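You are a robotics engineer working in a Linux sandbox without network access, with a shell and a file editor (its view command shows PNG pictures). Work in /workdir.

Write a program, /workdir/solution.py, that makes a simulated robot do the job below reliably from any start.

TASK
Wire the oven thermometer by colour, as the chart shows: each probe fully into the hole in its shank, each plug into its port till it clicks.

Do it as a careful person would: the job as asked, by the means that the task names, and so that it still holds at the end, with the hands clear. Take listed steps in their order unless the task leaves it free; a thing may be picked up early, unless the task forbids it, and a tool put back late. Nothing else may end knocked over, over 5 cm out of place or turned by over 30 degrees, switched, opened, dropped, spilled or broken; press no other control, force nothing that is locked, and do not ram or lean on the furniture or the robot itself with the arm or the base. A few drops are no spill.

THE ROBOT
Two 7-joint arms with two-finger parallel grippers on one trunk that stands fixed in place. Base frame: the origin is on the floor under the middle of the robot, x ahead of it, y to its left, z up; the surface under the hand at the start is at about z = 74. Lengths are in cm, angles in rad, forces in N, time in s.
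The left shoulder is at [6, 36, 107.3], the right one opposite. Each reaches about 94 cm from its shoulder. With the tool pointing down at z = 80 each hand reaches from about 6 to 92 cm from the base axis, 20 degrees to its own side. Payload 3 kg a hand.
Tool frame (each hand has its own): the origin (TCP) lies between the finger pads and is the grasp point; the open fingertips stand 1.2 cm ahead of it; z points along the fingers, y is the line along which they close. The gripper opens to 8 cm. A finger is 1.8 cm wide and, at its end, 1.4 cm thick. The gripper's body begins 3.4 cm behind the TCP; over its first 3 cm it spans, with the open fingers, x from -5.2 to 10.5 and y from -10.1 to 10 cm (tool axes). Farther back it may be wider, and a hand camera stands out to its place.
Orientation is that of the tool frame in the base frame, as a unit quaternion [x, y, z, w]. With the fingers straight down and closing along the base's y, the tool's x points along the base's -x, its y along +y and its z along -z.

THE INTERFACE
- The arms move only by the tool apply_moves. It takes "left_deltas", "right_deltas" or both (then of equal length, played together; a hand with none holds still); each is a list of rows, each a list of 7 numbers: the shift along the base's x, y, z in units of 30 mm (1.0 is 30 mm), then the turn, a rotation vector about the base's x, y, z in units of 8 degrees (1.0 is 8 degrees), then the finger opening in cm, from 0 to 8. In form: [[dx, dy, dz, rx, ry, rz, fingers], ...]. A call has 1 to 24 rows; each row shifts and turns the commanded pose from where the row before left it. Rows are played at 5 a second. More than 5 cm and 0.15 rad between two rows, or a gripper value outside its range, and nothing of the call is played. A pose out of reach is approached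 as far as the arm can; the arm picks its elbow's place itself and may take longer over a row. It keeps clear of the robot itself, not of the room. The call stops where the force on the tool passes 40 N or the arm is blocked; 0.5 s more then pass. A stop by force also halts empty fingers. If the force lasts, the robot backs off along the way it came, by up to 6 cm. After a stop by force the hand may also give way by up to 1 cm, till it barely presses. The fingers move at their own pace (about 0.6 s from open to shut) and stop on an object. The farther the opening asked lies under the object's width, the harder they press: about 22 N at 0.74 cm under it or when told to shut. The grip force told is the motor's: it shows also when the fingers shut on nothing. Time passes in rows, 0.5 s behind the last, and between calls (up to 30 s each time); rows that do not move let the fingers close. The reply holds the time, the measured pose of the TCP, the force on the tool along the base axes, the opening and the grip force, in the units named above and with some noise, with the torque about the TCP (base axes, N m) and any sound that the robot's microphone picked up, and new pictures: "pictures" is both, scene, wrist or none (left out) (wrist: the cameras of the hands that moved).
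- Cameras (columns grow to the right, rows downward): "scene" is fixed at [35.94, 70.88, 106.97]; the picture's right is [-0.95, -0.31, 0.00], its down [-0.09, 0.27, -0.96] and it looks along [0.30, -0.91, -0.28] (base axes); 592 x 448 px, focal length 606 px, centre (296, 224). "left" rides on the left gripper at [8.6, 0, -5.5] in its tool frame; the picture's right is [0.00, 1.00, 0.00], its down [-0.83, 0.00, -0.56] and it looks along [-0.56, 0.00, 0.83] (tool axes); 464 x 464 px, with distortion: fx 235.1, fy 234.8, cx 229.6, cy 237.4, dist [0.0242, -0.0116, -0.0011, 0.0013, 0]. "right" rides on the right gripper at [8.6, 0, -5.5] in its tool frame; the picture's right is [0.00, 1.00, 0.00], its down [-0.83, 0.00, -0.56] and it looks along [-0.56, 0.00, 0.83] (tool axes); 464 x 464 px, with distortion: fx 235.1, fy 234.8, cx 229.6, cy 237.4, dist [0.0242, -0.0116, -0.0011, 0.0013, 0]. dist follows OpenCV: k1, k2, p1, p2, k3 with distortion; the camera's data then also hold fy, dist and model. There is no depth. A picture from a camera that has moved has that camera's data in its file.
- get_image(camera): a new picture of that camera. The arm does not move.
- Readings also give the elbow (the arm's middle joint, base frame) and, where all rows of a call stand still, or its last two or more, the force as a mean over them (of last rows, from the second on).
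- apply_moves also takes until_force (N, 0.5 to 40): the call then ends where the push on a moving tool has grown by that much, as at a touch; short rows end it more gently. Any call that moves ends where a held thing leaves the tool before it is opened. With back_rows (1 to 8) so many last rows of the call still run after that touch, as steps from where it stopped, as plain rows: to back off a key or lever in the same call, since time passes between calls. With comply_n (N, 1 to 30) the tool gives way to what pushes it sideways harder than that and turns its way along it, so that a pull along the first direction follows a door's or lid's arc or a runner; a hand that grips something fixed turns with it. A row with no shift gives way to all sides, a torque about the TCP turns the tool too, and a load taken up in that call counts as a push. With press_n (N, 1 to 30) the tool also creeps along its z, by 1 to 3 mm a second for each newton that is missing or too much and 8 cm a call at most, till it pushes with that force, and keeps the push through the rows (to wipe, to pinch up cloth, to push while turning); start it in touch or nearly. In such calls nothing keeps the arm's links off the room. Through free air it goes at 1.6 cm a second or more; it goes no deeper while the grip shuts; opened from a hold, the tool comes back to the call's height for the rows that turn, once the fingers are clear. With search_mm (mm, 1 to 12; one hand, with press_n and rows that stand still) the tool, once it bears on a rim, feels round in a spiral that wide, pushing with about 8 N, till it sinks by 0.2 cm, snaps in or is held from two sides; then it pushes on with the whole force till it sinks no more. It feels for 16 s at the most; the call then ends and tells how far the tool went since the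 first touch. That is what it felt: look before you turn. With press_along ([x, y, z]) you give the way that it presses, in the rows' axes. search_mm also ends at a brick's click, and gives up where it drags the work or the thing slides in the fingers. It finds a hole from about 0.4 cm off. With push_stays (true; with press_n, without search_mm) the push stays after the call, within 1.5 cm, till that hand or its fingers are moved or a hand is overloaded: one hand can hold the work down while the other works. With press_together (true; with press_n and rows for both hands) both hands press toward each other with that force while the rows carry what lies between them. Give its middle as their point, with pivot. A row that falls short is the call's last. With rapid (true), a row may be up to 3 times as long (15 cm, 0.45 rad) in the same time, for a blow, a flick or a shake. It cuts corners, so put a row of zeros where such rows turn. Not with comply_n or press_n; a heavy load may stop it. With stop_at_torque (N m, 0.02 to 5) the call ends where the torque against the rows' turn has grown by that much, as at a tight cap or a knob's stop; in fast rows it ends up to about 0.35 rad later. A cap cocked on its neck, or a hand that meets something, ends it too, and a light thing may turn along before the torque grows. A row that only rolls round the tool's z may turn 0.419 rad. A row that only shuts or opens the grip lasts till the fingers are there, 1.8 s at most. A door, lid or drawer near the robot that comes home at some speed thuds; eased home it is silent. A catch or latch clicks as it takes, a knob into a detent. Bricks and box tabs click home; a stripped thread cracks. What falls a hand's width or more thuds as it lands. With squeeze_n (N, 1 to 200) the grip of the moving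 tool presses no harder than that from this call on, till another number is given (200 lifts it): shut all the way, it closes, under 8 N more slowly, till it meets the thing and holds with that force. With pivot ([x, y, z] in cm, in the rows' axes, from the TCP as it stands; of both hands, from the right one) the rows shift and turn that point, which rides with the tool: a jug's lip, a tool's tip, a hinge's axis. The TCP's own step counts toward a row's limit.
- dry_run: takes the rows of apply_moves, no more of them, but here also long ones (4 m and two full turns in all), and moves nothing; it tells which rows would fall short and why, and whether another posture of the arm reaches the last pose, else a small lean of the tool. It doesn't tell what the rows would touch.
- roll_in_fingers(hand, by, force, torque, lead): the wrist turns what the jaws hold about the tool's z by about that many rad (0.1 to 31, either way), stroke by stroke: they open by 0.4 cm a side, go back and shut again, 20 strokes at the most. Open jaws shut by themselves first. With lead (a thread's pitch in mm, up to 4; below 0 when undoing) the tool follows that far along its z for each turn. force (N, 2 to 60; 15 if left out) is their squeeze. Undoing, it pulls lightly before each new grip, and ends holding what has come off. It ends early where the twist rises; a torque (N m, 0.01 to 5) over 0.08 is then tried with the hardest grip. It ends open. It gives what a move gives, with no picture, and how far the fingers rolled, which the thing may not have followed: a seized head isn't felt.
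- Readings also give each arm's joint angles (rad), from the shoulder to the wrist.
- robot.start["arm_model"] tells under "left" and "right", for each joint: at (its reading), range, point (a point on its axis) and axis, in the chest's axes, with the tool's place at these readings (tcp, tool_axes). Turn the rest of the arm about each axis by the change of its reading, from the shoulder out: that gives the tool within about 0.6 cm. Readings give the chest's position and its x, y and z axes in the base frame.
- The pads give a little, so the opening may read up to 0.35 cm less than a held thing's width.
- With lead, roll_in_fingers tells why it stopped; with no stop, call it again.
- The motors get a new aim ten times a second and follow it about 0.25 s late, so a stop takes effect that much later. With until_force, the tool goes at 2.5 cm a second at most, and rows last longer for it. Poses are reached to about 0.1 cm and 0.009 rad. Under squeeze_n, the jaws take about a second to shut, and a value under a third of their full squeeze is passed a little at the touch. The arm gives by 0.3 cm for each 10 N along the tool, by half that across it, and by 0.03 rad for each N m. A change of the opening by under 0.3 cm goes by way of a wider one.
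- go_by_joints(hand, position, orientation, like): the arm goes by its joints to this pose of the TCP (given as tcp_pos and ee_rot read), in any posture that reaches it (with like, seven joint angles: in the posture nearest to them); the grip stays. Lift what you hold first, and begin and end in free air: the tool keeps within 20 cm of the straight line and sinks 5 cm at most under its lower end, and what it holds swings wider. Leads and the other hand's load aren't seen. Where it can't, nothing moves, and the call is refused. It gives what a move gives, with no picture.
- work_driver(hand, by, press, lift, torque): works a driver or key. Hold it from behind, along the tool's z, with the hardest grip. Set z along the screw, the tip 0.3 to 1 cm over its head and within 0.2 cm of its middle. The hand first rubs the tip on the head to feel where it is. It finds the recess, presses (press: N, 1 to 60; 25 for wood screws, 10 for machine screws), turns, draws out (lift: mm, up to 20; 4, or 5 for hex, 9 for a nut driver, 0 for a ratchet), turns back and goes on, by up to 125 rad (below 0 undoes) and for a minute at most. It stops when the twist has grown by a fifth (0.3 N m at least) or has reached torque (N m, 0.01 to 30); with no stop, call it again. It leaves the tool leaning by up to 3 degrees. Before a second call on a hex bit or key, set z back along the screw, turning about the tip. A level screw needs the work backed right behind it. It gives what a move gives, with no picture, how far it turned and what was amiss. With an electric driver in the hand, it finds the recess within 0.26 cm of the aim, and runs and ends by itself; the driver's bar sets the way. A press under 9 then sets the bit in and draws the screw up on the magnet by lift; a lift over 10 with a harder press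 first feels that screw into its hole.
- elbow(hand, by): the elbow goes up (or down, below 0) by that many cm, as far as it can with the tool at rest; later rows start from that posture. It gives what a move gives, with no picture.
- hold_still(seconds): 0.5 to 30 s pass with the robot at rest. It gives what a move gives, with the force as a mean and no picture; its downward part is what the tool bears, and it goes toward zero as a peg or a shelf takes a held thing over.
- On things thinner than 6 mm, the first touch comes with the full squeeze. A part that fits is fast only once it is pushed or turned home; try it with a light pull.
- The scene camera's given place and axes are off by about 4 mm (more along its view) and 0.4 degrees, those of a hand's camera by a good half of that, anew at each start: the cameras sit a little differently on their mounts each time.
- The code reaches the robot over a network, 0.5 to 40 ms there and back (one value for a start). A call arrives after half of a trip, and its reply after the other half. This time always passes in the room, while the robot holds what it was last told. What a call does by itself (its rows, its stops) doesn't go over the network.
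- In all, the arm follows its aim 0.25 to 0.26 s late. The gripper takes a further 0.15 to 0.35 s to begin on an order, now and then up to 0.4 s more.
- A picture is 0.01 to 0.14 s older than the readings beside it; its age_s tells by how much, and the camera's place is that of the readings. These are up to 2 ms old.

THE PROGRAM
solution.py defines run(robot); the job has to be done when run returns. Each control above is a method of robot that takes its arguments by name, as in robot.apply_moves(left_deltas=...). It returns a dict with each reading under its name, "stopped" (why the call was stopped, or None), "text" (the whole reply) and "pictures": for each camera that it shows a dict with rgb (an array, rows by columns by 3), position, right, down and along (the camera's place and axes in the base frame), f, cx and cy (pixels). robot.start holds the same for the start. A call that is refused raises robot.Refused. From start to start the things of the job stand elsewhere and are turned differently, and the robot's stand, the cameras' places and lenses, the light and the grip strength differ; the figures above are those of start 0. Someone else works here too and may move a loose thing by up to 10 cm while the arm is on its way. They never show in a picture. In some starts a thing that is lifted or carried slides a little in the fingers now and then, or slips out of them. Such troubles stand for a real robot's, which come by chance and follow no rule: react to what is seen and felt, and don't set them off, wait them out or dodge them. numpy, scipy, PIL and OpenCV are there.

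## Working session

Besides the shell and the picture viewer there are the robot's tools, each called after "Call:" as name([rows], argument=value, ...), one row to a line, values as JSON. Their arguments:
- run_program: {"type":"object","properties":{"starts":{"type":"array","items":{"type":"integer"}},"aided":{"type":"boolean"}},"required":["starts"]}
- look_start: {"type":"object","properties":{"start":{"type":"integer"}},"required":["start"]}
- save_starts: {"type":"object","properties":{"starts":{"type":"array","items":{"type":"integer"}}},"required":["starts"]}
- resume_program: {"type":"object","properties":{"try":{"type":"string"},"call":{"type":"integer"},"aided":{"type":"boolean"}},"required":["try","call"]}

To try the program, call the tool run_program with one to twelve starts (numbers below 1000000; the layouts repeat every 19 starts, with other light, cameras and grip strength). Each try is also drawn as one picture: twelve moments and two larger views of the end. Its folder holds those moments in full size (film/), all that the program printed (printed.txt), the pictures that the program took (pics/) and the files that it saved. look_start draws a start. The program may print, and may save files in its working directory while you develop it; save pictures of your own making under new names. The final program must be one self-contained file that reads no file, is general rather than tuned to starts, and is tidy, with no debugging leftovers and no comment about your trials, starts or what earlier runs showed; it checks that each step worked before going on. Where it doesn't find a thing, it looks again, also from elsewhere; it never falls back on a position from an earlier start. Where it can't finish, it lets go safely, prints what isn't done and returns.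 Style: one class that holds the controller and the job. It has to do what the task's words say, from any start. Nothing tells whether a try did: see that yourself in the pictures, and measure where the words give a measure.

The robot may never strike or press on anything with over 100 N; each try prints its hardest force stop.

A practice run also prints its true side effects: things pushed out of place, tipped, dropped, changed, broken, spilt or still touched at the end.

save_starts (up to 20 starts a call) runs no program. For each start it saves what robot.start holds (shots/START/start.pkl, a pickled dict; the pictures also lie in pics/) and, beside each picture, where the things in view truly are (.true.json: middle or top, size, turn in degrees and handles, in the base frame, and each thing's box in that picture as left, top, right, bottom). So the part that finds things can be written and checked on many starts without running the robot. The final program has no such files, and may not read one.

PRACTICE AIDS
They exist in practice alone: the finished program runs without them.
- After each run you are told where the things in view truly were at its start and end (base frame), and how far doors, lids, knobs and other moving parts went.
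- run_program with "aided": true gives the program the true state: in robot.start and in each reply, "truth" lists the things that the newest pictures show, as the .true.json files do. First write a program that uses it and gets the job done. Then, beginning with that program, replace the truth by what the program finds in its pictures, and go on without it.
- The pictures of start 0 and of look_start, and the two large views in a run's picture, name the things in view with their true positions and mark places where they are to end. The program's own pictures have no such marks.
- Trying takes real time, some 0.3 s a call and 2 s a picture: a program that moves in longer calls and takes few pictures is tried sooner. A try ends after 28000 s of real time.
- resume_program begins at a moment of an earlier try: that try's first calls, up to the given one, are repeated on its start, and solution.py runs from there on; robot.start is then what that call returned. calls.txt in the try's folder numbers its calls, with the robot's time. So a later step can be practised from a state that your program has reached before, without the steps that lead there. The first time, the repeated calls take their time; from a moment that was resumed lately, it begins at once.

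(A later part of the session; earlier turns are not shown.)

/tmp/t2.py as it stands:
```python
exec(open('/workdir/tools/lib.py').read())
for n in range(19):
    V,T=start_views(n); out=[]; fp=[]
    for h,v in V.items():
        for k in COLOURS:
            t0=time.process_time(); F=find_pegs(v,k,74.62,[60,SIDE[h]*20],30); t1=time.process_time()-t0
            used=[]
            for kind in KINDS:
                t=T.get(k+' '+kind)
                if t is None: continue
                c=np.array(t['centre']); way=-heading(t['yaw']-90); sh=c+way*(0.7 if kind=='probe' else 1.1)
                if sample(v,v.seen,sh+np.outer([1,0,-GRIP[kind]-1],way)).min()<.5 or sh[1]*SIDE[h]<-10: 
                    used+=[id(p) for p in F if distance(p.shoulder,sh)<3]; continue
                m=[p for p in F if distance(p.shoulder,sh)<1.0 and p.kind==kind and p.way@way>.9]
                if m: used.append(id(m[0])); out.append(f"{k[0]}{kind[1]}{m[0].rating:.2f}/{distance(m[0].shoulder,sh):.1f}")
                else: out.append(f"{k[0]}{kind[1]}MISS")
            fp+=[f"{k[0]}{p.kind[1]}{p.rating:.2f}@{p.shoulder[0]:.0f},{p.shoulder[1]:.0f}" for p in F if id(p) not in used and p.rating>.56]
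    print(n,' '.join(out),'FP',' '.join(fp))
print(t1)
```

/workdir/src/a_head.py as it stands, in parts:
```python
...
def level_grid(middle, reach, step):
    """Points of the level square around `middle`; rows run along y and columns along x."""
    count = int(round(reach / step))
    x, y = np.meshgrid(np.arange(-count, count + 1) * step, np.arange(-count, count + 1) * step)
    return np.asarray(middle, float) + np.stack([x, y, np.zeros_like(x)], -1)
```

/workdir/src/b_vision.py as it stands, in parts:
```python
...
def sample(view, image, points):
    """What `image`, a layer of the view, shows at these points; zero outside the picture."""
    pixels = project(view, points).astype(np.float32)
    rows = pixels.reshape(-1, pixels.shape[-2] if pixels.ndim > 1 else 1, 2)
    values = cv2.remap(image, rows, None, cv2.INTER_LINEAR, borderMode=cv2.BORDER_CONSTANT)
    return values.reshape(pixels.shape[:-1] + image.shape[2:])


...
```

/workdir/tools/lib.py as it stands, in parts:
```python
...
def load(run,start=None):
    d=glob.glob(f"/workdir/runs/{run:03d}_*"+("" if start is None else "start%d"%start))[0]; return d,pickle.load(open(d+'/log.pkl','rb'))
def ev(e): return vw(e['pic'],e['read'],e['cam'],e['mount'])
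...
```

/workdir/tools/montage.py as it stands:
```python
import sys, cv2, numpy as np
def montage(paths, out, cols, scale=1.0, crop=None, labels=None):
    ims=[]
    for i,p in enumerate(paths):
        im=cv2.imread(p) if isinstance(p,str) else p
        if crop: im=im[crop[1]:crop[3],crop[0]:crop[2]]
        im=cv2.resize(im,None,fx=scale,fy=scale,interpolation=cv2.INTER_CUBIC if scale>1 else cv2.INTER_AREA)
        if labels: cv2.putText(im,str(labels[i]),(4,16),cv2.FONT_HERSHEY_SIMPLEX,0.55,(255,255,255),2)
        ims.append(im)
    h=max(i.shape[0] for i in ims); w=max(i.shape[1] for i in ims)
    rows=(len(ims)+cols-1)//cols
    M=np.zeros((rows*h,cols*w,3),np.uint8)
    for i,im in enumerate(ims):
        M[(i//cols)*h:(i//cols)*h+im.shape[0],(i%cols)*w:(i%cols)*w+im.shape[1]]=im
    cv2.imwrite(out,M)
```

```bash
cd /workdir && cat src/b_vision.py && cat src/c_calib.py
```

```text
# ------------------------------------------------------------------------------------------------------ pictures

def make_view(picture, tcp, axes, opening, mount):
    """A hand camera's picture with its geometry, how strongly each pixel shows each colour, and what the hand hides."""
    rgb = np.ascontiguousarray(picture["rgb"], np.float32)
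    red, green, blue = np.moveaxis(np.log(cv2.GaussianBlur(rgb, (0, 0), 0.6) + 8), -1, 0)
    a, b = red - green, green - blue
    tints = {"red": (a - 0.7 * np.abs(b) - 0.15) / 0.85, "yellow": np.minimum(b - 1.5 * a, a + b - 0.3) / 0.7,
             "green": np.minimum(-a, b - 0.5 * a) / 0.8, "blue": (np.minimum(-a, -b) + 0.15) / 0.75}
    given = Rotation.from_matrix(np.column_stack([picture[name] for name in ("right", "down", "along")]))
    view = SimpleNamespace(
        rgb=rgb, warmth=a + b, tint={colour: np.clip(tints[colour], 0, 1) for colour in COLOURS},
        tcp=tcp, tool=axes, given=given.as_matrix(), dist=np.asarray(picture.get("dist", np.zeros(5)), float),
        focal=np.array([picture["f"], picture.get("fy", picture["f"])]), centre=np.array([picture["cx"], picture["cy"]]))
    set_mount(view, mount)
    view.seen = np.ones(rgb.shape[:2], np.float32)
    body = [(x, y, -3.4) for x in (-1.9, 2.1) for y in np.linspace(-10, 10, 9)]
    for part in (body, finger_corners(opening, -1), finger_corners(opening, 1)):
        hide(view, tcp + np.array(part) @ axes.T)
    return view


def finger_corners(opening, side):
    return np.array([(x * wide, side * (opening / 2 + y), z) for x in (-1, 1)
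                     for wide, y, z in ((1.0, -0.05, 1.3), (1.0, 1.55, 1.3), (1.3, 0.2, -3.4), (1.4, 2.9, -3.4))])


def hide(view, corners):
    cv2.fillConvexPoly(view.seen, cv2.convexHull(np.round(project(view, corners)).astype(np.int32)), 0)


def set_mount(view, mount):
    """Places the camera by its mount's error: a shift and a twist in the camera's own axes."""
    view.eye = view.tcp + view.given @ (CAMERA_PLACE @ CAMERA_AXES + mount[:3])
    view.axes = view.given @ Rotation.from_rotvec(mount[3:]).as_matrix()


def project(view, points):
    local = (points - view.eye) @ view.axes
    depth = np.maximum(local[..., 2], 0.05)
    x, y = np.clip(local[..., 0] / depth, -1.6, 1.6), np.clip(local[..., 1] / depth, -1.6, 1.6)
    k1, k2, p1, p2, k3 = view.dist
    r2 = x * x + y * y
    gain = 1 + r2 * (k1 + r2 * (k2 + r2 * k3))
    bent = [x * gain + 2 * p1 * x * y + p2 * (r2 + 2 * x * x), y * gain + p1 * (r2 + 2 * y * y) + 2 * p2 * x * y]
    return view.centre + view.focal * np.stack(bent, -1)


def sample(view, image, points):
    """What `image`, a layer of the view, shows at these points; zero outside the picture."""
    pixels = project(view, points).astype(np.float32)
    rows = pixels.reshape(-1, pixels.shape[-2] if pixels.ndim > 1 else 1, 2)
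    values = cv2.remap(image, rows, None, cv2.INTER_LINEAR, borderMode=cv2.BORDER_CONSTANT)
    return values.reshape(pixels.shape[:-1] + image.shape[2:])


def thin_tint(view, colour, near):
    """How strongly each pixel shows something of this colour that is no wider than a peg near this place."""
    size = int(1.8 * view.focal[0] / distance(view.eye, near)) | 1
    tint = np.maximum(view.tint[colour], 0.3 if colour == "blue" else 0)
    return cv2.morphologyEx(tint, cv2.MORPH_TOPHAT, np.ones((size, size), np.uint8))


def ring_filter(inner, outer, step, size):
    count = int(np.ceil(size / step))
    radius = np.hypot(*np.mgrid[-count:count + 1, -count:count + 1]) * step
    ring = ((radius >= inner) & (radius <= outer)).astype(np.float32)
    return ring / ring.sum()


def peaks(score, apart, least, most):
    """Rows and columns of the highest local maxima."""
    rows, columns = np.nonzero((score >= cv2.dilate(score, np.ones((2 * apart + 1,) * 2, np.uint8))) & (score > least))
    found = []
    for i in np.argsort(-score[rows, columns]):
        if all(max(abs(rows[i] - r), abs(columns[i] - c)) > apart for r, c in found):
            found.append((rows[i], columns[i]))
        if len(found) == most:
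            break
    return found


# ---------------------------------------------------------------------------------------------- ports and holes

def find_ports(view, table):
    """Searches the whole view for the row of four coloured discs; gives each colour's port, or None."""
    step = 0.2
    grid = level_grid([*view.eye[:2], table + PORT_HEIGHT], 42, step)
    seen = sample(view, view.seen, grid)
    kernel = ring_filter(0.7, 1.0, step, 1.7) - ring_filter(1.4, 1.7, step, 1.7)
    discs = [cv2.filter2D(sample(view, view.tint[colour], grid) * seen, -1, kernel) for colour in COLOURS]
    spots = [[(grid[cell], disc[cell]) for cell in peaks(disc, 5, 0.15, 6)] for disc in discs]
    best, ports = 0, None
    for row in itertools.product(*spots):
        places = np.array([place for place, _ in row])
        middle = places.mean(0)
        way = np.linalg.svd(places - middle)[2][0]
        ideal = middle + np.outer(np.argsort(np.argsort(places @ way)) - 1.5, way) * PORT_PITCH
        score = sum(value for _, value in row)
        if np.abs(ideal - places).max() < 0.55 and score > best:
            best, ports = score, dict(zip(COLOURS, ideal))
    return ports


def fit_disc(view, colour, middle):
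    """The middle of a port's disc from its rim, and the share of the rim that was clear."""
    outward = heading(np.arange(0, 360, 6.0))
    design = np.column_stack([outward[:, :2], np.ones(len(outward))])
    middle, radius, clear = middle.copy(), PORT_RADIUS, 0.0
    for half in (0.5, 0.36, 0.33):
        points = middle + outward[:, None] * (radius + np.linspace(-half, half, 33))[:, None]
        rgb, tint = sample(view, view.rgb, points), sample(view, view.tint[colour], points)
        inside, outside = rgb[:, :3].mean(1), rgb[:, -3:].mean(1)
        contrast = inside - outside
        share = np.einsum("ntc,nc->n", rgb - outside[:, None], contrast) / ((contrast ** 2).sum(1) + 1) / rgb.shape[1]
        rim = (2 * share - 1) * half
        usable = (tint[:, :3].mean(1) > 0.3) & (contrast.max(1) > 25) & (sample(view, view.seen, points).min(1) > 0.5)
        if usable.sum() < 15:
            return middle, 0.0
        weight = usable.astype(float)
        for _ in range(6):
            shift = np.linalg.lstsq(design * weight[:, None], rim * weight, rcond=None)[0]
            error = rim - design @ shift
            weight = usable / (1 + (error / 0.05) ** 2)
        middle[:2] += shift[:2]
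        radius = np.clip(radius + shift[2], PORT_RADIUS - 0.15, PORT_RADIUS + 0.15)
        clear = float(np.mean(usable & (np.abs(error) < 0.06)))
    return middle, clear


def hole_scores(view, middle, reach, step):
    """How well each point of a level square looks like a dark hole in a pale ring."""
    count = int(round(0.62 / step))
    radius = np.hypot(*np.mgrid[-count:count + 1, -count:count + 1]) * step
    pattern = np.select([radius < HOLE_RADIUS, radius < RING_RADIUS], [0, 1], 0.3).astype(np.float32)
    pattern = cv2.GaussianBlur(pattern, (0, 0), 0.065 / step)
    grid = level_grid(middle, reach + count * step, step)
    green = np.ascontiguousarray(sample(view, view.rgb, grid)[..., 1])
    grid = grid[count:-count, count:-count]
    return grid, cv2.matchTemplate(green, pattern, cv2.TM_CCOEFF_NORMED) * (sample(view, view.seen, grid) > 0.5)


def fit_hole(view, guess, reach):
    """The middle of the hole nearest to the guess, and how well it matches."""
    step = 0.04
    grid, score = hole_scores(view, guess, reach, step)
    row, column = np.array(np.unravel_index(score[1:-1, 1:-1].argmax(), score[1:-1, 1:-1].shape)) + 1
    shift = [np.clip(0.5 * (low - high) / min(low - 2 * top + high, -1e-6), -1, 1) for low, top, high
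             in (score[row, column - 1:column + 2], score[row - 1:row + 2, column])]
    return grid[row, column] + step * np.array([*shift, 0]), float(score[row, column])


def find_holes(view, table, ports):
    """Finds the row of four holes beside the thermometer; gives each colour's hole, by its shank's tie, or None."""
    near = np.mean(list(ports.values()), 0)
    step = 0.08
    grid, score = hole_scores(view, [*near[:2], table + HOLE_HEIGHT], 28, step)
    meat = cv2.filter2D(sample(view, view.tint["red"], grid), -1, ring_filter(0.6, 1.3, step, 1.3))
    score = score * np.clip(meat / 0.12, 0, 1) * (np.linalg.norm(grid - near, axis=-1) > 7)
    spots = [(grid[cell], score[cell]) for cell in peaks(score.astype(np.float32), 6, 0.3, 14)]
    best, holes = 0, None
    for row in itertools.combinations(spots, 4):
        places = np.array([place for place, _ in row])
        middle = places.mean(0)
        way = np.linalg.svd(places - middle)[2][0]
        ideal = middle + np.outer(np.argsort(np.argsort(places @ way)) - 1.5, way) * HOLE_PITCH
        total = sum(value for _, value in row) - 0.3 * np.abs(ideal - places).max()
        if np.abs(ideal - places).max() < 1.0 and total > best:
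            best, holes, across = total, places, way
    if holes is None:
        return None
    options = []
    for back in (np.cross(UP, across), np.cross(across, UP)):
        ties = holes + back * TIE_DISTANCE + UP * (TIE_HEIGHT - HOLE_HEIGHT)
        band = (ties[:, None, None] + np.linspace(-1.5, 1.5, 16)[:, None, None] * back
                + np.linspace(-0.8, 0.8, 7)[:, None] * across)
        shown = {colour: sample(view, view.tint[colour], band).mean(2).max(1) for colour in COLOURS}
        for order in itertools.permutations(range(4)):
            values = [shown[colour][i] for colour, i in zip(COLOURS, order)]
            options.append((sum(values), min(values), order))
    _, weakest, order = max(options)
    return {colour: holes[i] for colour, i in zip(COLOURS, order)} if weakest > 0.2 else None


# ---------------------------------------------------------------------------------------------------------- pegs

def peg_rating(view, colour, kind, shoulders, ways, margin):
    """How well each pose's outline parts the colour from its surroundings: about 1 at the best, 0 for nothing."""
    length = GRIP[kind]
    shoulders, ways = shoulders[:, None], ways[:, None]
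    ray = unit(shoulders - ways * length / 2 - view.eye)
    side = unit(np.cross(ways, ray))
    deep = np.cross(side, ways)
    lengthwise = ways / np.maximum((deep * ray).sum(-1, keepdims=True), 0.4)
    tint = view.tint[colour]

    def contrast(points, outward):
        return (sample(view, tint, points - outward * margin) - sample(view, tint, points + outward * margin)).mean(1)

    def face(end, sign, offsets):
        offsets = np.array(offsets)[:, None]
        bulge = -sign * np.sign(((end - view.eye) * ways).sum(-1, keepdims=True)) * np.sqrt(RADIUS ** 2 - offsets ** 2)
        return end + side * offsets + deep * bulge

    spine = shoulders - ways * np.linspace(0.3, length - 0.3, 6)[:, None]
    flanks = np.array([contrast(spine + sign * side * RADIUS, sign * side) for sign in (-1, 1)])
    front = contrast(face(shoulders, 1, [-0.4, -0.25, 0.25, 0.4]), lengthwise)
    rear = face(shoulders - ways * length, -1, [-0.47, 0.47])
    beyond = np.array([0.5, 0.8, 1.1])[:, None]
    relief = sample(view, tint, shoulders - ways * (length + beyond)) - sample(view, tint, shoulders + ways * beyond)
    longer = sample(view, tint, np.concatenate([shoulders - ways * (length + 1.05) + side * [[-0.33], [0.33]],
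                                                shoulders + ways * 0.9 + side * [[-0.33], [0.33]]], 1))
    return (0.22 * flanks.mean(0) + 0.28 * flanks.min(0) + 0.22 * front + 0.16 * contrast(rear, -lengthwise)
            + 0.12 * relief.mean(1) - 0.45 * longer.reshape(-1, 2, 2).min(2).sum(1))


def edge_rating(view, colour, kind, shoulders, ways, margin):
    """How sharp the picture is along each pose's flanks, of grip and metal, where the first pose's aren't hidden."""
    shoulders, ways = shoulders[:, None], ways[:, None]
    side = unit(np.cross(ways, shoulders - view.eye))
    margin = max(margin - 0.1, 0.8 * distance(shoulders[0, 0], view.eye) / view.focal[0])
    spine = shoulders - ways * np.linspace(0.15, GRIP[kind] - 0.15, 16)[:, None]
    metal = shoulders + ways * np.linspace(0.4, METAL[kind] - 0.4, 10)[:, None]

    def sharpness(points, outward):
        inner, outer = (np.sqrt(sample(view, view.rgb, points + outward * by)) for by in (-margin, margin))
        step = np.linalg.norm(inner - outer, axis=-1)
        return step / (step + 3) * (sample(view, view.seen, points[0] + outward[0] * 0.1) > 0.5)

    rating = 0
    for outward in (side, -side):
        flank = spine + outward * (RADIUS - 0.02)
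        inner, outer = (sample(view, view.tint[colour], flank + outward * by) for by in (-margin - 0.1, margin + 0.15))
        rating += (np.clip(2.5 * inner, 0, 1) * np.clip(1.3 - 2 * outer, 0, 1) * sharpness(flank, outward)).mean(1)
        rating += 0.8 * sharpness(metal + outward * METAL_RADIUS, outward).mean(1)
    return rating / 2


def refine_peg(views, peg, freedoms, spread, rate=peg_rating):
    """Moves the peg by ever smaller random steps to where the views rate it best.

    Each freedom is a pair: a shift, and a turn (rotation vector) about the middle of the grip."""
    shifts, turns = (np.array(part, float) for part in zip(*freedoms))
    chance = np.random.default_rng(0)
    half = GRIP[peg.kind] / 2
    middle, way = peg.shoulder - peg.way * half, peg.way
    for size in spread * 0.72 ** np.arange(9):
        steps = chance.normal(size=(40 * max(3, len(freedoms)), len(freedoms))) * size
        steps[0] = 0
        middles, ways = middle + steps @ shifts, Rotation.from_rotvec(steps @ turns).apply(way)
        rating = np.mean([rate(view, peg.colour, peg.kind, middles + ways * half, ways,
                               max(0.14, 0.6 * size, 0.0075 * distance(middle, view.eye))) for view in views], 0)
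        top = np.argsort(-rating)[:6]
        middle, way = middles[top].mean(0), unit(ways[top].mean(0))
    return changed(peg, shoulder=middle + way * half, way=way, rating=float(rating[top].mean()))


def fit_held(own, aside, peg):
    """Places a held peg from the holding hand's view and the other hand's view from the side."""
    still, across = np.zeros(3), own.tool[:, 1]
    deep = np.cross(across, peg.way)
    in_pads = [(deep, still), (still, across * 0.4)]
    near_side = np.sign((aside.eye - own.tcp) @ across)
    hide(aside, own.tcp + finger_corners(2 * RADIUS, near_side) @ own.tool.T)
    peg = refine_peg([own, aside], peg, [(peg.way, still), *in_pads], 0.5)
    outline = peg.rating
    peg = refine_peg([own], peg, [(peg.way, still)], 0.2)
    peg = refine_peg([own, aside], peg, [*in_pads, (across * 0.5, still), (still, deep * 0.15)], 0.13, edge_rating)
    return changed(peg, outline=outline)


def find_pegs(view, colour, height, middle, reach):
    """All that looks like a level probe or plug of this colour at this height, the best first."""
    step = 0.15
    grid = level_grid([*middle[:2], height], reach, step)
    blobs = cv2.blur(sample(view, view.tint[colour], grid) * sample(view, view.seen, grid), (7, 7))
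    yaws, slides = (part.ravel() for part in np.meshgrid(np.arange(0, 360, 10.0), np.arange(-1.8, 1.9, 0.3)))
    ways, still = heading(yaws), np.zeros(3)
    level = [((1, 0, 0), still), ((0, 1, 0), still), (still, UP * 0.5)]
    found = []
    for cell in peaks(blobs, 7, 0.35, 80):
        for kind in KINDS:
            shoulders = grid[cell] + ways * (GRIP[kind] / 2 + slides)[:, None]
            rating = peg_rating(view, colour, kind, shoulders, ways, 0.35)
            best = rating.argmax()
            if rating[best] > 0.3:
                found.append(SimpleNamespace(colour=colour, kind=kind, shoulder=shoulders[best], way=ways[best],
                                             rating=rating[best]))
    found = sorted(found, key=lambda peg: -peg.rating)[:12]
    pegs = []
    for peg in sorted((refine_peg([view], peg, level, 0.25) for peg in found), key=lambda peg: -peg.rating):
        if all(axis_distance(other, grip_middle(peg)) > 0.9 for other in pegs):
            pegs.append(peg)
    return pegs


def changed(peg, **fields):
    return SimpleNamespace(**{**vars(peg), **fields})


def grip_middle(peg):
    return peg.shoulder - peg.way * GRIP[peg.kind] / 2


def axis_distance(peg, points):
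    """How far the points are from the peg's axis, taken from its tip to the end of its relief."""
    along = np.clip((points - peg.shoulder) @ peg.way, -GRIP[peg.kind] - RELIEF, METAL[peg.kind])
    return np.linalg.norm(points - peg.shoulder - along[..., None] * peg.way, axis=-1)


# --------------------------------------------------------------------------------------------------- calibration

def port_row(middle, yaw, ranks):
    return middle + np.outer(ranks - 1.5, heading(yaw)) * PORT_PITCH


def row_pose(ports):
    """The middle and direction of the row of ports, and each colour's rank along it."""
    places = np.array([ports[colour] for colour in COLOURS])
    middle = places.mean(0)
    way = np.linalg.svd(places - middle)[2][0]
    way = way * np.sign(way[1])
    return middle, yaw_of(way), np.argsort(np.argsort(places @ way))


def fit_mounts(views, ports, holes):
    """Finds both cameras' mounting errors together with the ports and holes, from several views with each hand.

    Gives the mounts, the ports and the holes, or None where the views do not agree."""
    middle, yaw, ranks = row_pose(ports)
    first = state = np.concatenate([np.zeros(12), middle, [yaw], *(holes[colour] for colour in COLOURS)])
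    pull = np.concatenate([[0.7, 0.7, 0.7, 30, 30, 30] * 2, np.full(16, 0.02)])
    taken = [view for hand in HANDS for view in views[hand]]

    def marks(values):
        for hand, mount in zip(HANDS, values[:12].reshape(2, 6)):
            for view in views[hand]:
                set_mount(view, mount)
        return np.vstack([port_row(values[12:15], values[15], ranks), values[16:].reshape(4, 3)])

    def errors(values):
        points = marks(values)
        misses = (np.array([project(view, points) for view in taken]) - pixels)[found]
        heights = points[4:, 2] - points[0, 2] - HOLE_HEIGHT + PORT_HEIGHT
        return np.concatenate([misses.ravel(), (values - first) * pull, heights * 2])

    for stage in range(3):
        points = marks(state)
        pixels, found = np.zeros((len(taken), 8, 2)), np.zeros((len(taken), 8), bool)
        for i, view in enumerate(taken):
            rough = (find_ports(view, points[0, 2] - PORT_HEIGHT) if stage == 0 else None) or dict(zip(COLOURS, points))
            fits = [fit_disc(view, colour, rough[colour]) for colour in COLOURS]
            fits += [fit_hole(view, hole, 1.1) for hole in points[4:]]
            pixels[i] = project(view, np.array([place for place, _ in fits]))
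            steep = unit(view.eye - points)[:, 2] > 0.5
            found[i] = steep & (np.array([quality for _, quality in fits]) > [0.8] * 4 + [0.6 if stage else 2] * 4)
        if found.sum() < 2 * len(taken):
            return None
        state = least_squares(errors, state, loss="soft_l1", f_scale=0.25, x_scale=np.clip(0.2 / pull, 0, 0.5)).x
    misses = np.abs(errors(state)[:2 * found.sum()])
    if np.percentile(misses, 85) > 0.5:
        return None
    points = marks(state)
    dev("fit", found.sum(1), np.percentile(misses, [50, 85, 100]), state[:12] * np.tile([1, 1, 1, 57, 57, 57], 2))  # DEV
    return dict(zip(HANDS, state[:12].reshape(2, 6))), dict(zip(COLOURS, points[:4])), dict(zip(COLOURS, points[4:]))
```

```bash
cd /workdir && cat tools/dev.py tools/brief.py tools/lib.py /tmp/w/t2.py; ls runs; ls runs/* | head -60
```

```text
# ======================================================================== development only
import pickle, time, traceback, sys
np.set_printoptions(precision=2, suppress=True, linewidth=220)
DEV = SimpleNamespace(log=[], truth={}, calls=0, job=None, out=None, maps=0)
CAP = 1100
def dev_held(job, hand, view, peg):
    DEV.log[-1]['held'] = peg
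def dev_watch(job, hand, held):
    tcp, axes = job.tcp(hand), job.axes(hand)
    DEV.log[-1]['watch'] = changed(held, shoulder=tcp + axes @ held.shoulder, way=axes @ held.way)
def _fmt(a):
    if isinstance(a, (float, np.floating)): return f"{a:.2f}"
    if isinstance(a, (tuple, list)): return "(" + " ".join(_fmt(x) for x in a) + ")"
    return str(a)
def dev(*a):
    t = DEV.job.reading["time"] if DEV.job else 0
    DEV.out.write(f"[{DEV.calls} {t:.0f}s] " + " ".join(_fmt(x) for x in a) + "\n"); DEV.out.flush()
def dev_view(job, hand, reply):
    DEV.log.append(dict(call=DEV.calls, tag=sys._getframe(2).f_code.co_name + "<" + sys._getframe(3).f_code.co_name, cam=hand, pic=reply["pictures"][hand], truth=reply.get("truth"),
                        read={k: v for k, v in reply.items() if k not in ("pictures", "text", "truth")}, mount=job.mount[hand].copy(),
                        table=job.table, ports=job.ports and dict(job.ports), holes=job.holes and dict(job.holes), seated=set(job.seated)))
def dev_error(peg):
    t = DEV.truth.get(peg.colour + " " + peg.kind)
    if t is None: return ""
    c = peg.shoulder - peg.way * (0.7 if peg.kind == "probe" else 1.1)
    return f"err{c - t['centre']} tilt{t['tilt']} yaw{t['yaw']}"
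def dev_calibrated(job):
    dev("calibrated table", job.table, job.row()[0], np.array(list(job.holes.values())).ravel())
def dev_map(job, view):
    im = np.ascontiguousarray(sample(view, view.rgb, job.map_grid)[..., ::-1].astype(np.uint8))
    im[job.clutter] = im[job.clutter] // 2 + np.array([100, 0, 100], np.uint8); im[job.cords] = im[job.cords] // 2 + 120
    for p in job.lying.values():
        a, b = [tuple(((p.shoulder + p.way * k - job.map_grid[0, 0])[:2] / job.MAP_STEP).astype(int)) for k in (METAL[p.kind], -GRIP[p.kind])]
        cv2.line(im, a, b, (0, 0, 0), 1)
    cv2.imwrite(f"map_{DEV.calls:03d}.jpg", im)
class Spy:
    def __init__(s, robot): s._r = robot
    def __getattr__(s, name):
        f = getattr(s._r, name)
        if name in ("start", "Refused"): return f
        def call(**kw):
            DEV.calls += 1
            if DEV.job.reading['time'] > CAP: raise RuntimeError('time cap')
            rep = f(**kw)
            if rep.get("truth") is not None and rep.get("pictures"):
                for t in rep["truth"]:
                    o = DEV.truth.get(t["name"])
                    if o and "centre" in t and any(k in t["name"] for k in ("shank", "thermometer")) and distance(o["centre"], t["centre"]) > 0.6: dev("MOVED", t["name"], np.subtract(t["centre"], o["centre"]))
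                    DEV.truth[t["name"]] = t
            if rep.get("stopped") and "until_force" not in kw and "press_n" not in kw: dev("STOP", rep["stopped"][:200])
            heard = [l for l in rep["text"].split("\n") if "heard" in l]
            if heard and "snap" not in heard[0]: dev("HEARD", heard)
            return rep
        return call
def run(robot):
    DEV.out = open("dev.txt", "w")
    DEV.job = job = Wiring(Spy(robot))
    try:
        job.work()
    except Exception:
        print(traceback.format_exc()[-300:]); DEV.out.write(traceback.format_exc())
    finally:
        dev("end cpu", time.process_time())
        pickle.dump(DEV.log, open("log.pkl", "wb"))
import sys,glob,re
for d in sorted(glob.glob(f'/workdir/runs/{int(sys.argv[1]):03d}_*')):
    if len(sys.argv)>2 and not d.endswith('start'+sys.argv[2]): continue
    print('==',d.split('/')[-1]); row=[]
    for l in open(d+'/dev.txt'):
        l=l.rstrip(); k=l.split()[2] if l.startswith('[') and len(l.split())>2 else ''
        n=re.findall(r'-?\d+\.?\d*',l.split('] ',1)[-1]); c=l.split()[0][1:] if l else ''
        if k=='found': w=l.split(); row.append(f"{c}:{w[3][0]}{w[4][1]} {w[6]}"+(' CROWD' if max(map(float,re.search(r'crowding \[(.*?)\]',l).group(1).split()))>.4 else '')+(' NOTFLAT' if 'flat False' in l else ''))
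        elif k=='relocate': row.append('reloc'+('' if ' True ' in l else 'FAIL')+n[-1])
        elif k=='took': row.append(f'took{n[0]}')
        elif k=='held': row.append(f'held{n[0]}/{n[1]}')
        elif k=='socket': row.append(f'sock{n[0]}/{(float(n[1])**2+float(n[2])**2)**.5:.2f}')
        elif k=='met': row.append(f'met{n[2]}')
        elif k in('searched','pushed','pressed'): row.append(f'{k[:4]}({n[-3 if k=="pressed" else 0]},{n[-2 if k=="pressed" else 1]},{n[-1 if k=="pressed" else 2]})')
        elif k=='RESULT': print(' '.join(row),l.split()[1],'' if l.endswith('True True') else 'FAILED '+l[-12:]); row=[]
        elif k in('fit','crowding','posture'): pass
        elif k in('lift','carry'): row.append(k[0].upper()+'%.0f'%float(n[0]))
        elif k=='ease': row.append('e%.0f'%sum(float(x)**2 for x in n)**.5)
        elif k=='calibrated': print('table',n[0])
        elif k=='depth': row.append('depth')
        else: row.append('<'+l[:int(sys.argv[3]) if len(sys.argv)>3 else 130]+'>')
    print(' '.join(row))
import sys,os,pickle,json,glob,time
import numpy as np, cv2
np.set_printoptions(precision=2,suppress=True,linewidth=200)
exec('\n'.join(open(f).read() for f in sorted(glob.glob('/workdir/src/[a-c]_*.py'))))
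sys.path.insert(0,'/workdir/tools')
from montage import montage
def vw(pic,read,h,mount=np.zeros(6)):
    return make_view(pic,np.array(read[h+'_tcp_pos']),Rotation.from_quat(read[h+'_ee_rot']).as_matrix(),read[h+'_grip_width'],mount)
def start_views(n):
    S=pickle.load(open(f'/workdir/shots/{n}/start.pkl','rb')); T={}
    for f in glob.glob(f'/workdir/shots/{n}/pics/*.true.json'):
        for t in json.load(open(f))['things']: T[t['name']]=t
    return {h:vw(S['pictures'][h],S,h) for h in HANDS},T
def draw_peg(im,view,peg,col=(255,255,255),s=1):
    a,b,c=[tuple(np.round(project(view,peg.shoulder+peg.way*k)*s).astype(int)) for k in (METAL[peg.kind],0,-GRIP[peg.kind])]
    cv2.line(im,a,b,(255,0,255),1); cv2.line(im,b,c,col,1); cv2.putText(im,f'{peg.kind[:2]}{peg.rating:.2f}',(c[0]+4,c[1]),0,.4,col,1)
def bgr(view): return np.ascontiguousarray(view.rgb[...,::-1].astype(np.uint8))
def dev(*a): print(*a)
def load(run,start=None):
    d=glob.glob(f"/workdir/runs/{run:03d}_*"+("" if start is None else "start%d"%start))[0]; return d,pickle.load(open(d+'/log.pkl','rb'))
def ev(e): return vw(e['pic'],e['read'],e['cam'],e['mount'])
def at(L,call): return min(L,key=lambda e:abs(e['call']-call))
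def show(items,cols=4,scale=1.0,crop=None):
    E=[]
    for run,start,calls in items:
        d,L=load(run,start); E+=[(start,at(L,c)) for c in calls]
    montage([e['pic']['rgb'][...,::-1].copy() for _,e in E],'/workdir/view/a.png',cols,scale,crop,labels=[f"s{s} {e['call']} {e['tag']}" for s,e in E])
__name__='x'; src=open('/tmp/w/fit1.py').read()
exec(open('/workdir/tools/lib.py').read()); import re
exec(src[src.index('def samples'):src.index("if __name__")])
E={k:[] for k in KINDS}; rng=np.random.default_rng(1); D=[]
for s,e,p,side,own,t,nxt in samples(int(sys.argv[1])):
    ty=own.tool[:,1]; perp=np.cross(ty,p.way)
    cen=lambda q:q.shoulder-q.way*(0.7 if q.kind=='probe' else 1.1)
    tip=lambda q:q.shoulder+q.way*METAL[q.kind]
    b=fit_held(own,side,p)
    tilt=lambda q:np.degrees(np.arccos(-q.way[2]))
    E[p.kind].append([(cen(b)-t['centre'])@perp,(cen(b)-t['centre'])@ty,(cen(b)-t['centre'])[2],tilt(b)-t['tilt'],b.rating,b.outline])
    for k in range(3):
        w=Rotation.from_rotvec(ty*np.radians(rng.uniform(-12,12))).apply(p.way)
        q=changed(p,way=w,shoulder=p.shoulder-p.way*(GRIP[p.kind]-.9)+w*(GRIP[p.kind]-.9)+perp*rng.uniform(-.3,.3)+p.way*rng.uniform(-.7,.7))
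        c=fit_held(own,side,q); D.append(distance(tip(c),tip(b)))
        if D[-1]>.1: print(s,e['call'],p.colour,p.kind,tip(c)-tip(b),'%.2f %.2f | %.2f %.2f'%(b.rating,c.rating,b.outline,c.outline))
for k in KINDS: print(f"{k} mean{np.mean(E[k],0).round(3)} sd{np.std(E[k],0).round(3)} min{np.min(E[k],0)} max{np.max(E[k],0)}")
print(np.percentile(D,[50,90,97,100]))
002_start0
003_start0
004_start0
005_start0
006_start8
007_start13
007_start2
007_start6
007_start8
008_start0
008_start1
008_start10
008_start11
008_start12
008_start14
008_start15
008_start3
008_start4
008_start5
008_start7
008_start9
009_start11
009_start12
009_start14
009_start2
009_start3
009_start9
runs/002_start0:
calls.txt
film
film.png
log.pkl
pics
printed.txt
solution.py

runs/003_start0:
calls.txt
film
film.png
log.pkl
pics
printed.txt
solution.py

runs/004_start0:
calls.txt
film
film.png
log.pkl
pics
printed.txt
solution.py

runs/005_start0:
calls.txt
film
film.png
log.pkl
pics
printed.txt
solution.py

runs/006_start8:
calls.txt
dev.txt
film
film.png
log.pkl
map_033.jpg
map_052.jpg
map_071.jpg
map_073.jpg
map_092.jpg
map_094.jpg
map_1006.jpg
map_1008.jpg
map_1027.jpg
map_1029.jpg
map_1048.jpg
map_1050.jpg
map_1069.jpg
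map_1071.jpg
map_1082.jpg
map_1084.jpg
map_1109.jpg
map_1111.jpg
```

View /workdir/runs/009_start11/film.png

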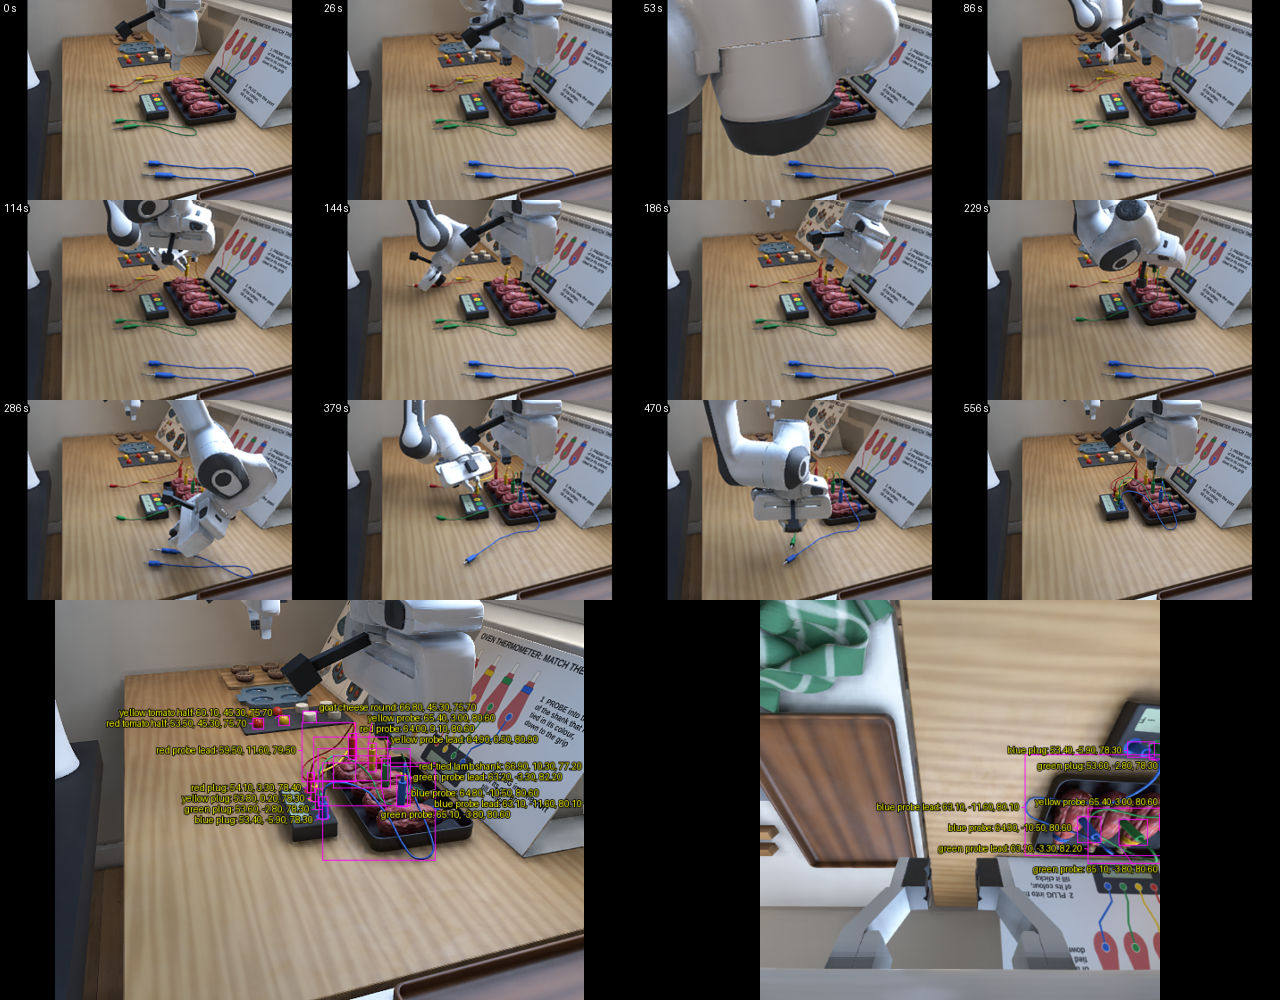

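```bash
cd /workdir && python3 tools/brief.py 9 | cut -c1-260; cat runs/009_start11/printed.txt | head -40
```

```text
== 009_start11
table 74.00
33:yr 0.89 CROWD reloc1.10 L2 45:yr 0.99 took1.10 C17 held0.51/-0.02 sock0.83/0.02 met0.04 sear(-0.22,0.04,3.65) 119s] 
e1 71:rr 0.96 took1.17 C17 held0.64/-0.03 sock0.83/0.06 met1.33 push(-0.02,0.02,3.66) 164s] 
e8 e3 e2 104:gr 0.92 reloc1.17 L2 116:gr 0.97 took1.14 C17 held0.53/-0.19 sock0.86/0.04 met1.27 push(-0.08,-0.01,3.47) 240s] 
e12 e5 e6 depth 151:br 0.68 reloc1.15 L2 163:br 0.84 took1.15 C17 held0.38/-0.04 sock0.85/0.02 met0.18 sear(-0.11,-0.02,3.63) 319s] 
e1 192:yl 0.97 CROWD reloc1.11 L2 204:yl 0.98 took1.17 C11 <[214 376s] MOVED red-tied lamb shank [-2.2  0.6  0. ]> held0.58/0.02 sock1.00/0.06 met0.28 sear(0.04,0.,1.46) 386s] 
e1 228:rl 0.94 took1.17 C11 held0.63/0.01 sock1.00/0.06 met0.45 push(-0.01,0.02,1.29) 421s] 
e9 e4 e2 260:gl 0.94 reloc1.17 L2 272:gl 0.97 took1.15 C11 held0.77/-0.02 sock1.00/0.07 met0.19 sear(0.,0.03,1.44) 497s] 
e1 296:bl 0.85 took1.28 C11 held0.48/-0.04 sock1.00/0.02 met0.24 sear(-0.01,0.04,1.37) 534s] 
e1 <[321 556s] end cpu 19.42>
== 009_start12
table 73.98
32:yr 0.87 reloc1.10 L2 44:yr 0.93 took1.12 C17 held0.47/-0.00 sock0.88/0.03 met0.18 sear(-0.04,0.,3.29) pres(-0.02,-0.06,3.50) 121s] 
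e14 e9 e6 76:rr 0.90 took1.13 C17 held0.62/0.00 sock0.80/0.05 met1.34 push(-0.01,-0.09,3.67) 173s] 
e7 e4 e1 110:gr 0.95 reloc1.10 L2 122:gr 0.99 took1.11 C17 held0.65/-0.04 sock0.81/0.05 met1.31 push(-0.01,-0.04,3.67) 250s] 
e6 e4 e1 152:br 0.89 took1.16 C17 held0.35/-0.05 sock0.80/0.04 met1.31 push(-0.01,-0.03,3.60) 299s] 
e7 e4 e3 185:yl 0.96 CROWD reloc1.13 L2 197:yl 0.96 took1.11 C11 held0.53/0.01 sock1.00/0.06 met0.16 sear(0.02,-0.02,1.38) 377s] 
e1 222:rl 0.97 took1.15 C11 held0.64/0.00 sock1.00/0.07 met0.48 push(-0.01,0.03,1.20) pres(0.,0.03,1.43) 421s] 
e14 e7 e6 257:gl 0.94 reloc1.15 L2 269:gl 0.99 took1.15 C11 held0.67/-0.05 sock1.00/0.02 met0.40 push(0.03,0.04,1.24) 500s] 
e7 e6 e4 299:bl 0.88 took1.14 C11 held0.45/-0.09 sock1.00/0.06 met0.23 sear(-0.04,0.01,1.38) 547s] 
e1 <[325 571s] end cpu 17.28>
== 009_start14
table 74.01
<[5 12s] short left ([58.17 -5.95 89.68] -70 -34) ([58.35 -5.53 91.51] -66.93 -32.96) (0.33 1.13 0.87 0.94 -0.88 1.93 -0.16)> 33:yr 0.93 reloc1.19 L2 45:yr 0.97 took1.16 C17 held0.55/0.02 sock0.79/0.02 met0.36 sear(-0.25,0.21,1.08) pres(-0.22,0.28,4.83) pres(-
e26 e17 e10 <[74 146s] MOVED yellow-tied lamb shank [ 1.3 -1.4 -0.4]> 79:rr 0.99 took1.18 C17 held0.70/0.04 sock0.82/0.03 met0.16 sear(-0.13,0.06,3.67) 188s] 
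e1 108:gr 0.94 reloc1.15 L2 120:gr 0.95 took1.15 C17 held0.46/-0.11 sock0.85/0.04 met1.16 push(0.01,-0.08,3.48) 261s] 
e10 e4 e3 depth 155:br 0.70 reloc1.14 L2 depth 171:br 0.71 took1.14 C17 held0.37/-0.05 sock0.86/0.02 met1.28 push(-0.,-0.02,3.62) 346s] 
e7 e5 e4 207:yl 0.95 took1.27 C11 held0.53/-0.03 sock1.00/0.03 met0.17 sear(0.03,-0.01,1.33) 403s] 
e1 231:rl 0.99 took1.16 C11 held0.84/0.01 sock1.00/0.04 met0.19 sear(0.,-0.07,1.45) 441s] 
e1 259:gl 0.98 took1.25 C11 held0.67/-0.01 sock1.00/0.02 met0.45 push(0.06,0.03,1.33) 490s] 
e8 e7 e4 288:bl 0.88 took1.17 C11 held0.48/-0.03 sock1.00/0.06 met0.00 sear(0.02,0.01,1.00) pres(0.04,-0.01,1.41) 539s] 
e14 e7 e5 <[320 566s] end cpu 18.29>
== 009_start2
table 73.99
33:yr 0.89 CROWD reloc0.23 L2 45:yr 1.00 CROWD reloc1.17 L2 57:yr 0.99 CROWD reloc1.14 L2 69:yr 1.00 took1.13 C17 held0.44/-0.08 sock0.86/0.01 met0.14 sear(-0.08,0.06,3.63) 172s] 
e1 95:rr 0.98 took1.12 C17 held0.68/-0.01 sock0.84/0.04 met1.27 push(-0.,0.01,3.68) 217s] 
e8 e6 e1 128:gr 0.94 reloc1.11 L2 140:gr 0.99 took1.12 C17 held0.64/-0.07 sock0.89/0.06 met1.25 push(-0.05,-0.07,3.65) 294s] 
e9 e5 e3 depth 174:br 0.68 reloc1.13 L2 186:br 0.86 took1.15 C17 held0.44/-0.06 sock0.88/0.10 met0.09 sear(-0.07,-0.07,3.59) 373s] 
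e1 215:yl 0.99 CROWD <[220 404s] STOP stopped in row 1 (left hand): the force on the tool passed its limit at 40 N (the readings are from after the stop> reloc0.88 L2 226:yl 0.91 took1.14 C11 held0.43/0.01 sock1.00/0.02 met0.02 sear(0.05,-0.08,1.41) 451s] 
e1 252:rl 0.96 took1.24 C11 held0.72/0.02 sock1.00/0.09 met0.21 sear(-0.,-0.,1.45) 494s] 
e0 281:gl 0.98 took1.15 C11 held0.68/-0.05 sock1.00/0.08 met0.17 sear(-0.05,0.,1.38) 547s] 
e1 305:bl 0.75 reloc1.15 L2 317:bl 0.86 took1.14 C11 held0.51/-0.02 sock1.00/0.03 met0.04 sear(-0.04,-0.03,1.42) 605s] 
e1 <[341 622s] end cpu 22.25>
== 009_start3
table 73.98
32:yr 0.74 took1.17 C17 held0.50/0.02 sock0.84/0.04 met1.23 push(0.04,0.11,3.63) 95s] 
e8 e4 e3 62:rr 0.84 took1.12 C17 held0.58/-0.02 sock0.37/1.38 <[76 135s] STOP stopped in row 10 (right hand): the force on the tool passed its limit at 42 N (the readings are from after the sto> <[76 140s] stopped left ([65.79  1.46 91.17] 0 -14) [67.33  5.57 
95:rr 0.92 CROWD reloc1.26 L2 107:rr 0.92 took1.23 C17 held0.49/-0.04 sock0.84/0.07 met1.27 push(-0.09,-0.05,3.40) 226s] 
e12 e7 e4 142:gr 0.95 reloc1.11 L2 154:gr 0.99 took1.13 C17 held0.56/-0.04 sock0.86/0.06 met0.15 sear(-0.02,-0.03,3.64) 309s] 
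e1 180:br 0.89 took1.14 C17 held0.44/0.00 sock0.83/0.04 met1.18 push(0.,0.07,3.62) 355s] 
e10 e4 e1 213:yl 0.84 reloc1.14 L2 225:yl 0.96 took1.13 C11 held0.55/-0.01 sock1.00/0.02 met0.44 push(0.03,-0.04,1.26) 427s] 
e8 e4 e4 255:rl 0.88 took1.15 C11 held0.60/-0.12 sock1.00/0.02 met-0.02 sear(0.01,-0.01,1.30) 475s] 
e1 284:gl 0.95 reloc1.20 L2 296:gl 0.97 took1.25 C11 held0.54/-0.04 sock1.00/0.07 met-0.03 sear(0.11,0.2,0.88) pres(0.09,0.17,1.35) 554s] 
e15 e4 e7 327:bl 0.91 took1.15 C11 held0.46/0.02 sock0.88/0.08 met0.08 sear(0.1,0.18,0.94) pres(0.1,0.14,1.41) 605s] 
e14 e5 e5 <[359 633s] end cpu 19.23>
== 009_start9
table 74.01
<[18 38s] short right ([58.97  3.18 89.68] 70 -34) ([59.29  3.   91.48] 66.74 -33.24) (0.21 1.15 1.00 1.02 -0.97 1.94 -0.14)> 33:yr 0.87 reloc1.09 L2 45:yr 0.93 took1.09 C17 held0.56/-0.02 sock0.83/0.04 met1.30 push(-0.04,-0.03,3.59) 119s] 
e6 e5 e3 76:rr 0.92 reloc1.10 L2 88:rr 0.97 took1.13 C17 held0.65/-0.03 sock0.81/0.03 met1.33 push(-0.15,0.07,3.66) 190s] 
e7 e7 e2 123:gr 0.87 reloc1.11 L2 135:gr 0.88 took1.12 C17 held0.55/-0.08 sock0.89/0.04 met1.28 push(-0.01,-0.01,3.60) 269s] 
e10 e5 e3 depth 170:br 0.66 reloc1.13 L2 182:br 0.72 took1.12 C17 held0.32/-0.01 sock0.84/0.02 met1.35 push(-0.06,-0.11,3.62) 346s] 
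e13 e4 e2 215:yl 0.80 reloc1.23 L2 227:yl 0.94 reloc1.16 L2 238:yl 0.93 reloc1.18 L2 250:yl 0.97 took1.11 C11 held0.54/0.08 sock1.00/0.06 met0.34 sear(-0.06,0.04,1.48) 461s] 
e1 274:rl 0.97 took1.24 C11 held0.72/0.01 sock1.00/0.03 met0.22 sear(-0.03,-0.03,1.43) 499s] 
e2 302:gl 0.86 reloc1.11 L2 314:gl 0.89 took1.17 C11 held0.56/-0.02 sock1.00/0.05 met0.18 sear(-0.03,0.04,1.39) 573s] 
e2 339:bl 0.76 took1.25 C11 held0.42/-0.05 sock1.00/0.06 met0.25 sear(0.,-0.05,1.41) 617s] 
e0 <[365 640s] end cpu 22.25>
Seated: 8
```

```bash
cd /workdir && cat > /tmp/w/top.py <<'EOF'
exec(open('/workdir/tools/lib.py').read())
def topdown(e,reach=34,step=0.14,cx=None,z=0.5):
    v=ev(e); mid=np.mean(list(e['ports'].values()),0)
    g=level_grid([mid[0]+3,mid[1]+(cx or 0),e['table']+z],reach,step)
    im=sample(v,v.rgb,g)[...,::-1].astype(np.uint8)
    im=np.ascontiguousarray(im.transpose(1,0,2)[::-1,::-1])
    return im
if __name__=='__main__':
    run,start=int(sys.argv[1]),int(sys.argv[2])
    d,L=load(run,start)
    E=[e for e in L if e['tag'].startswith('look_at<search')]
    ims=[topdown(e,24,0.12,cx=12 if e['cam']=='left' else -12) for e in E]
    montage(ims,'/workdir/view/a.png',4,1.0,None,labels=[f"{e['call']}" for e in E])
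EOF
python3 /tmp/w/top.py 9 11
```

```text
(no output)
```

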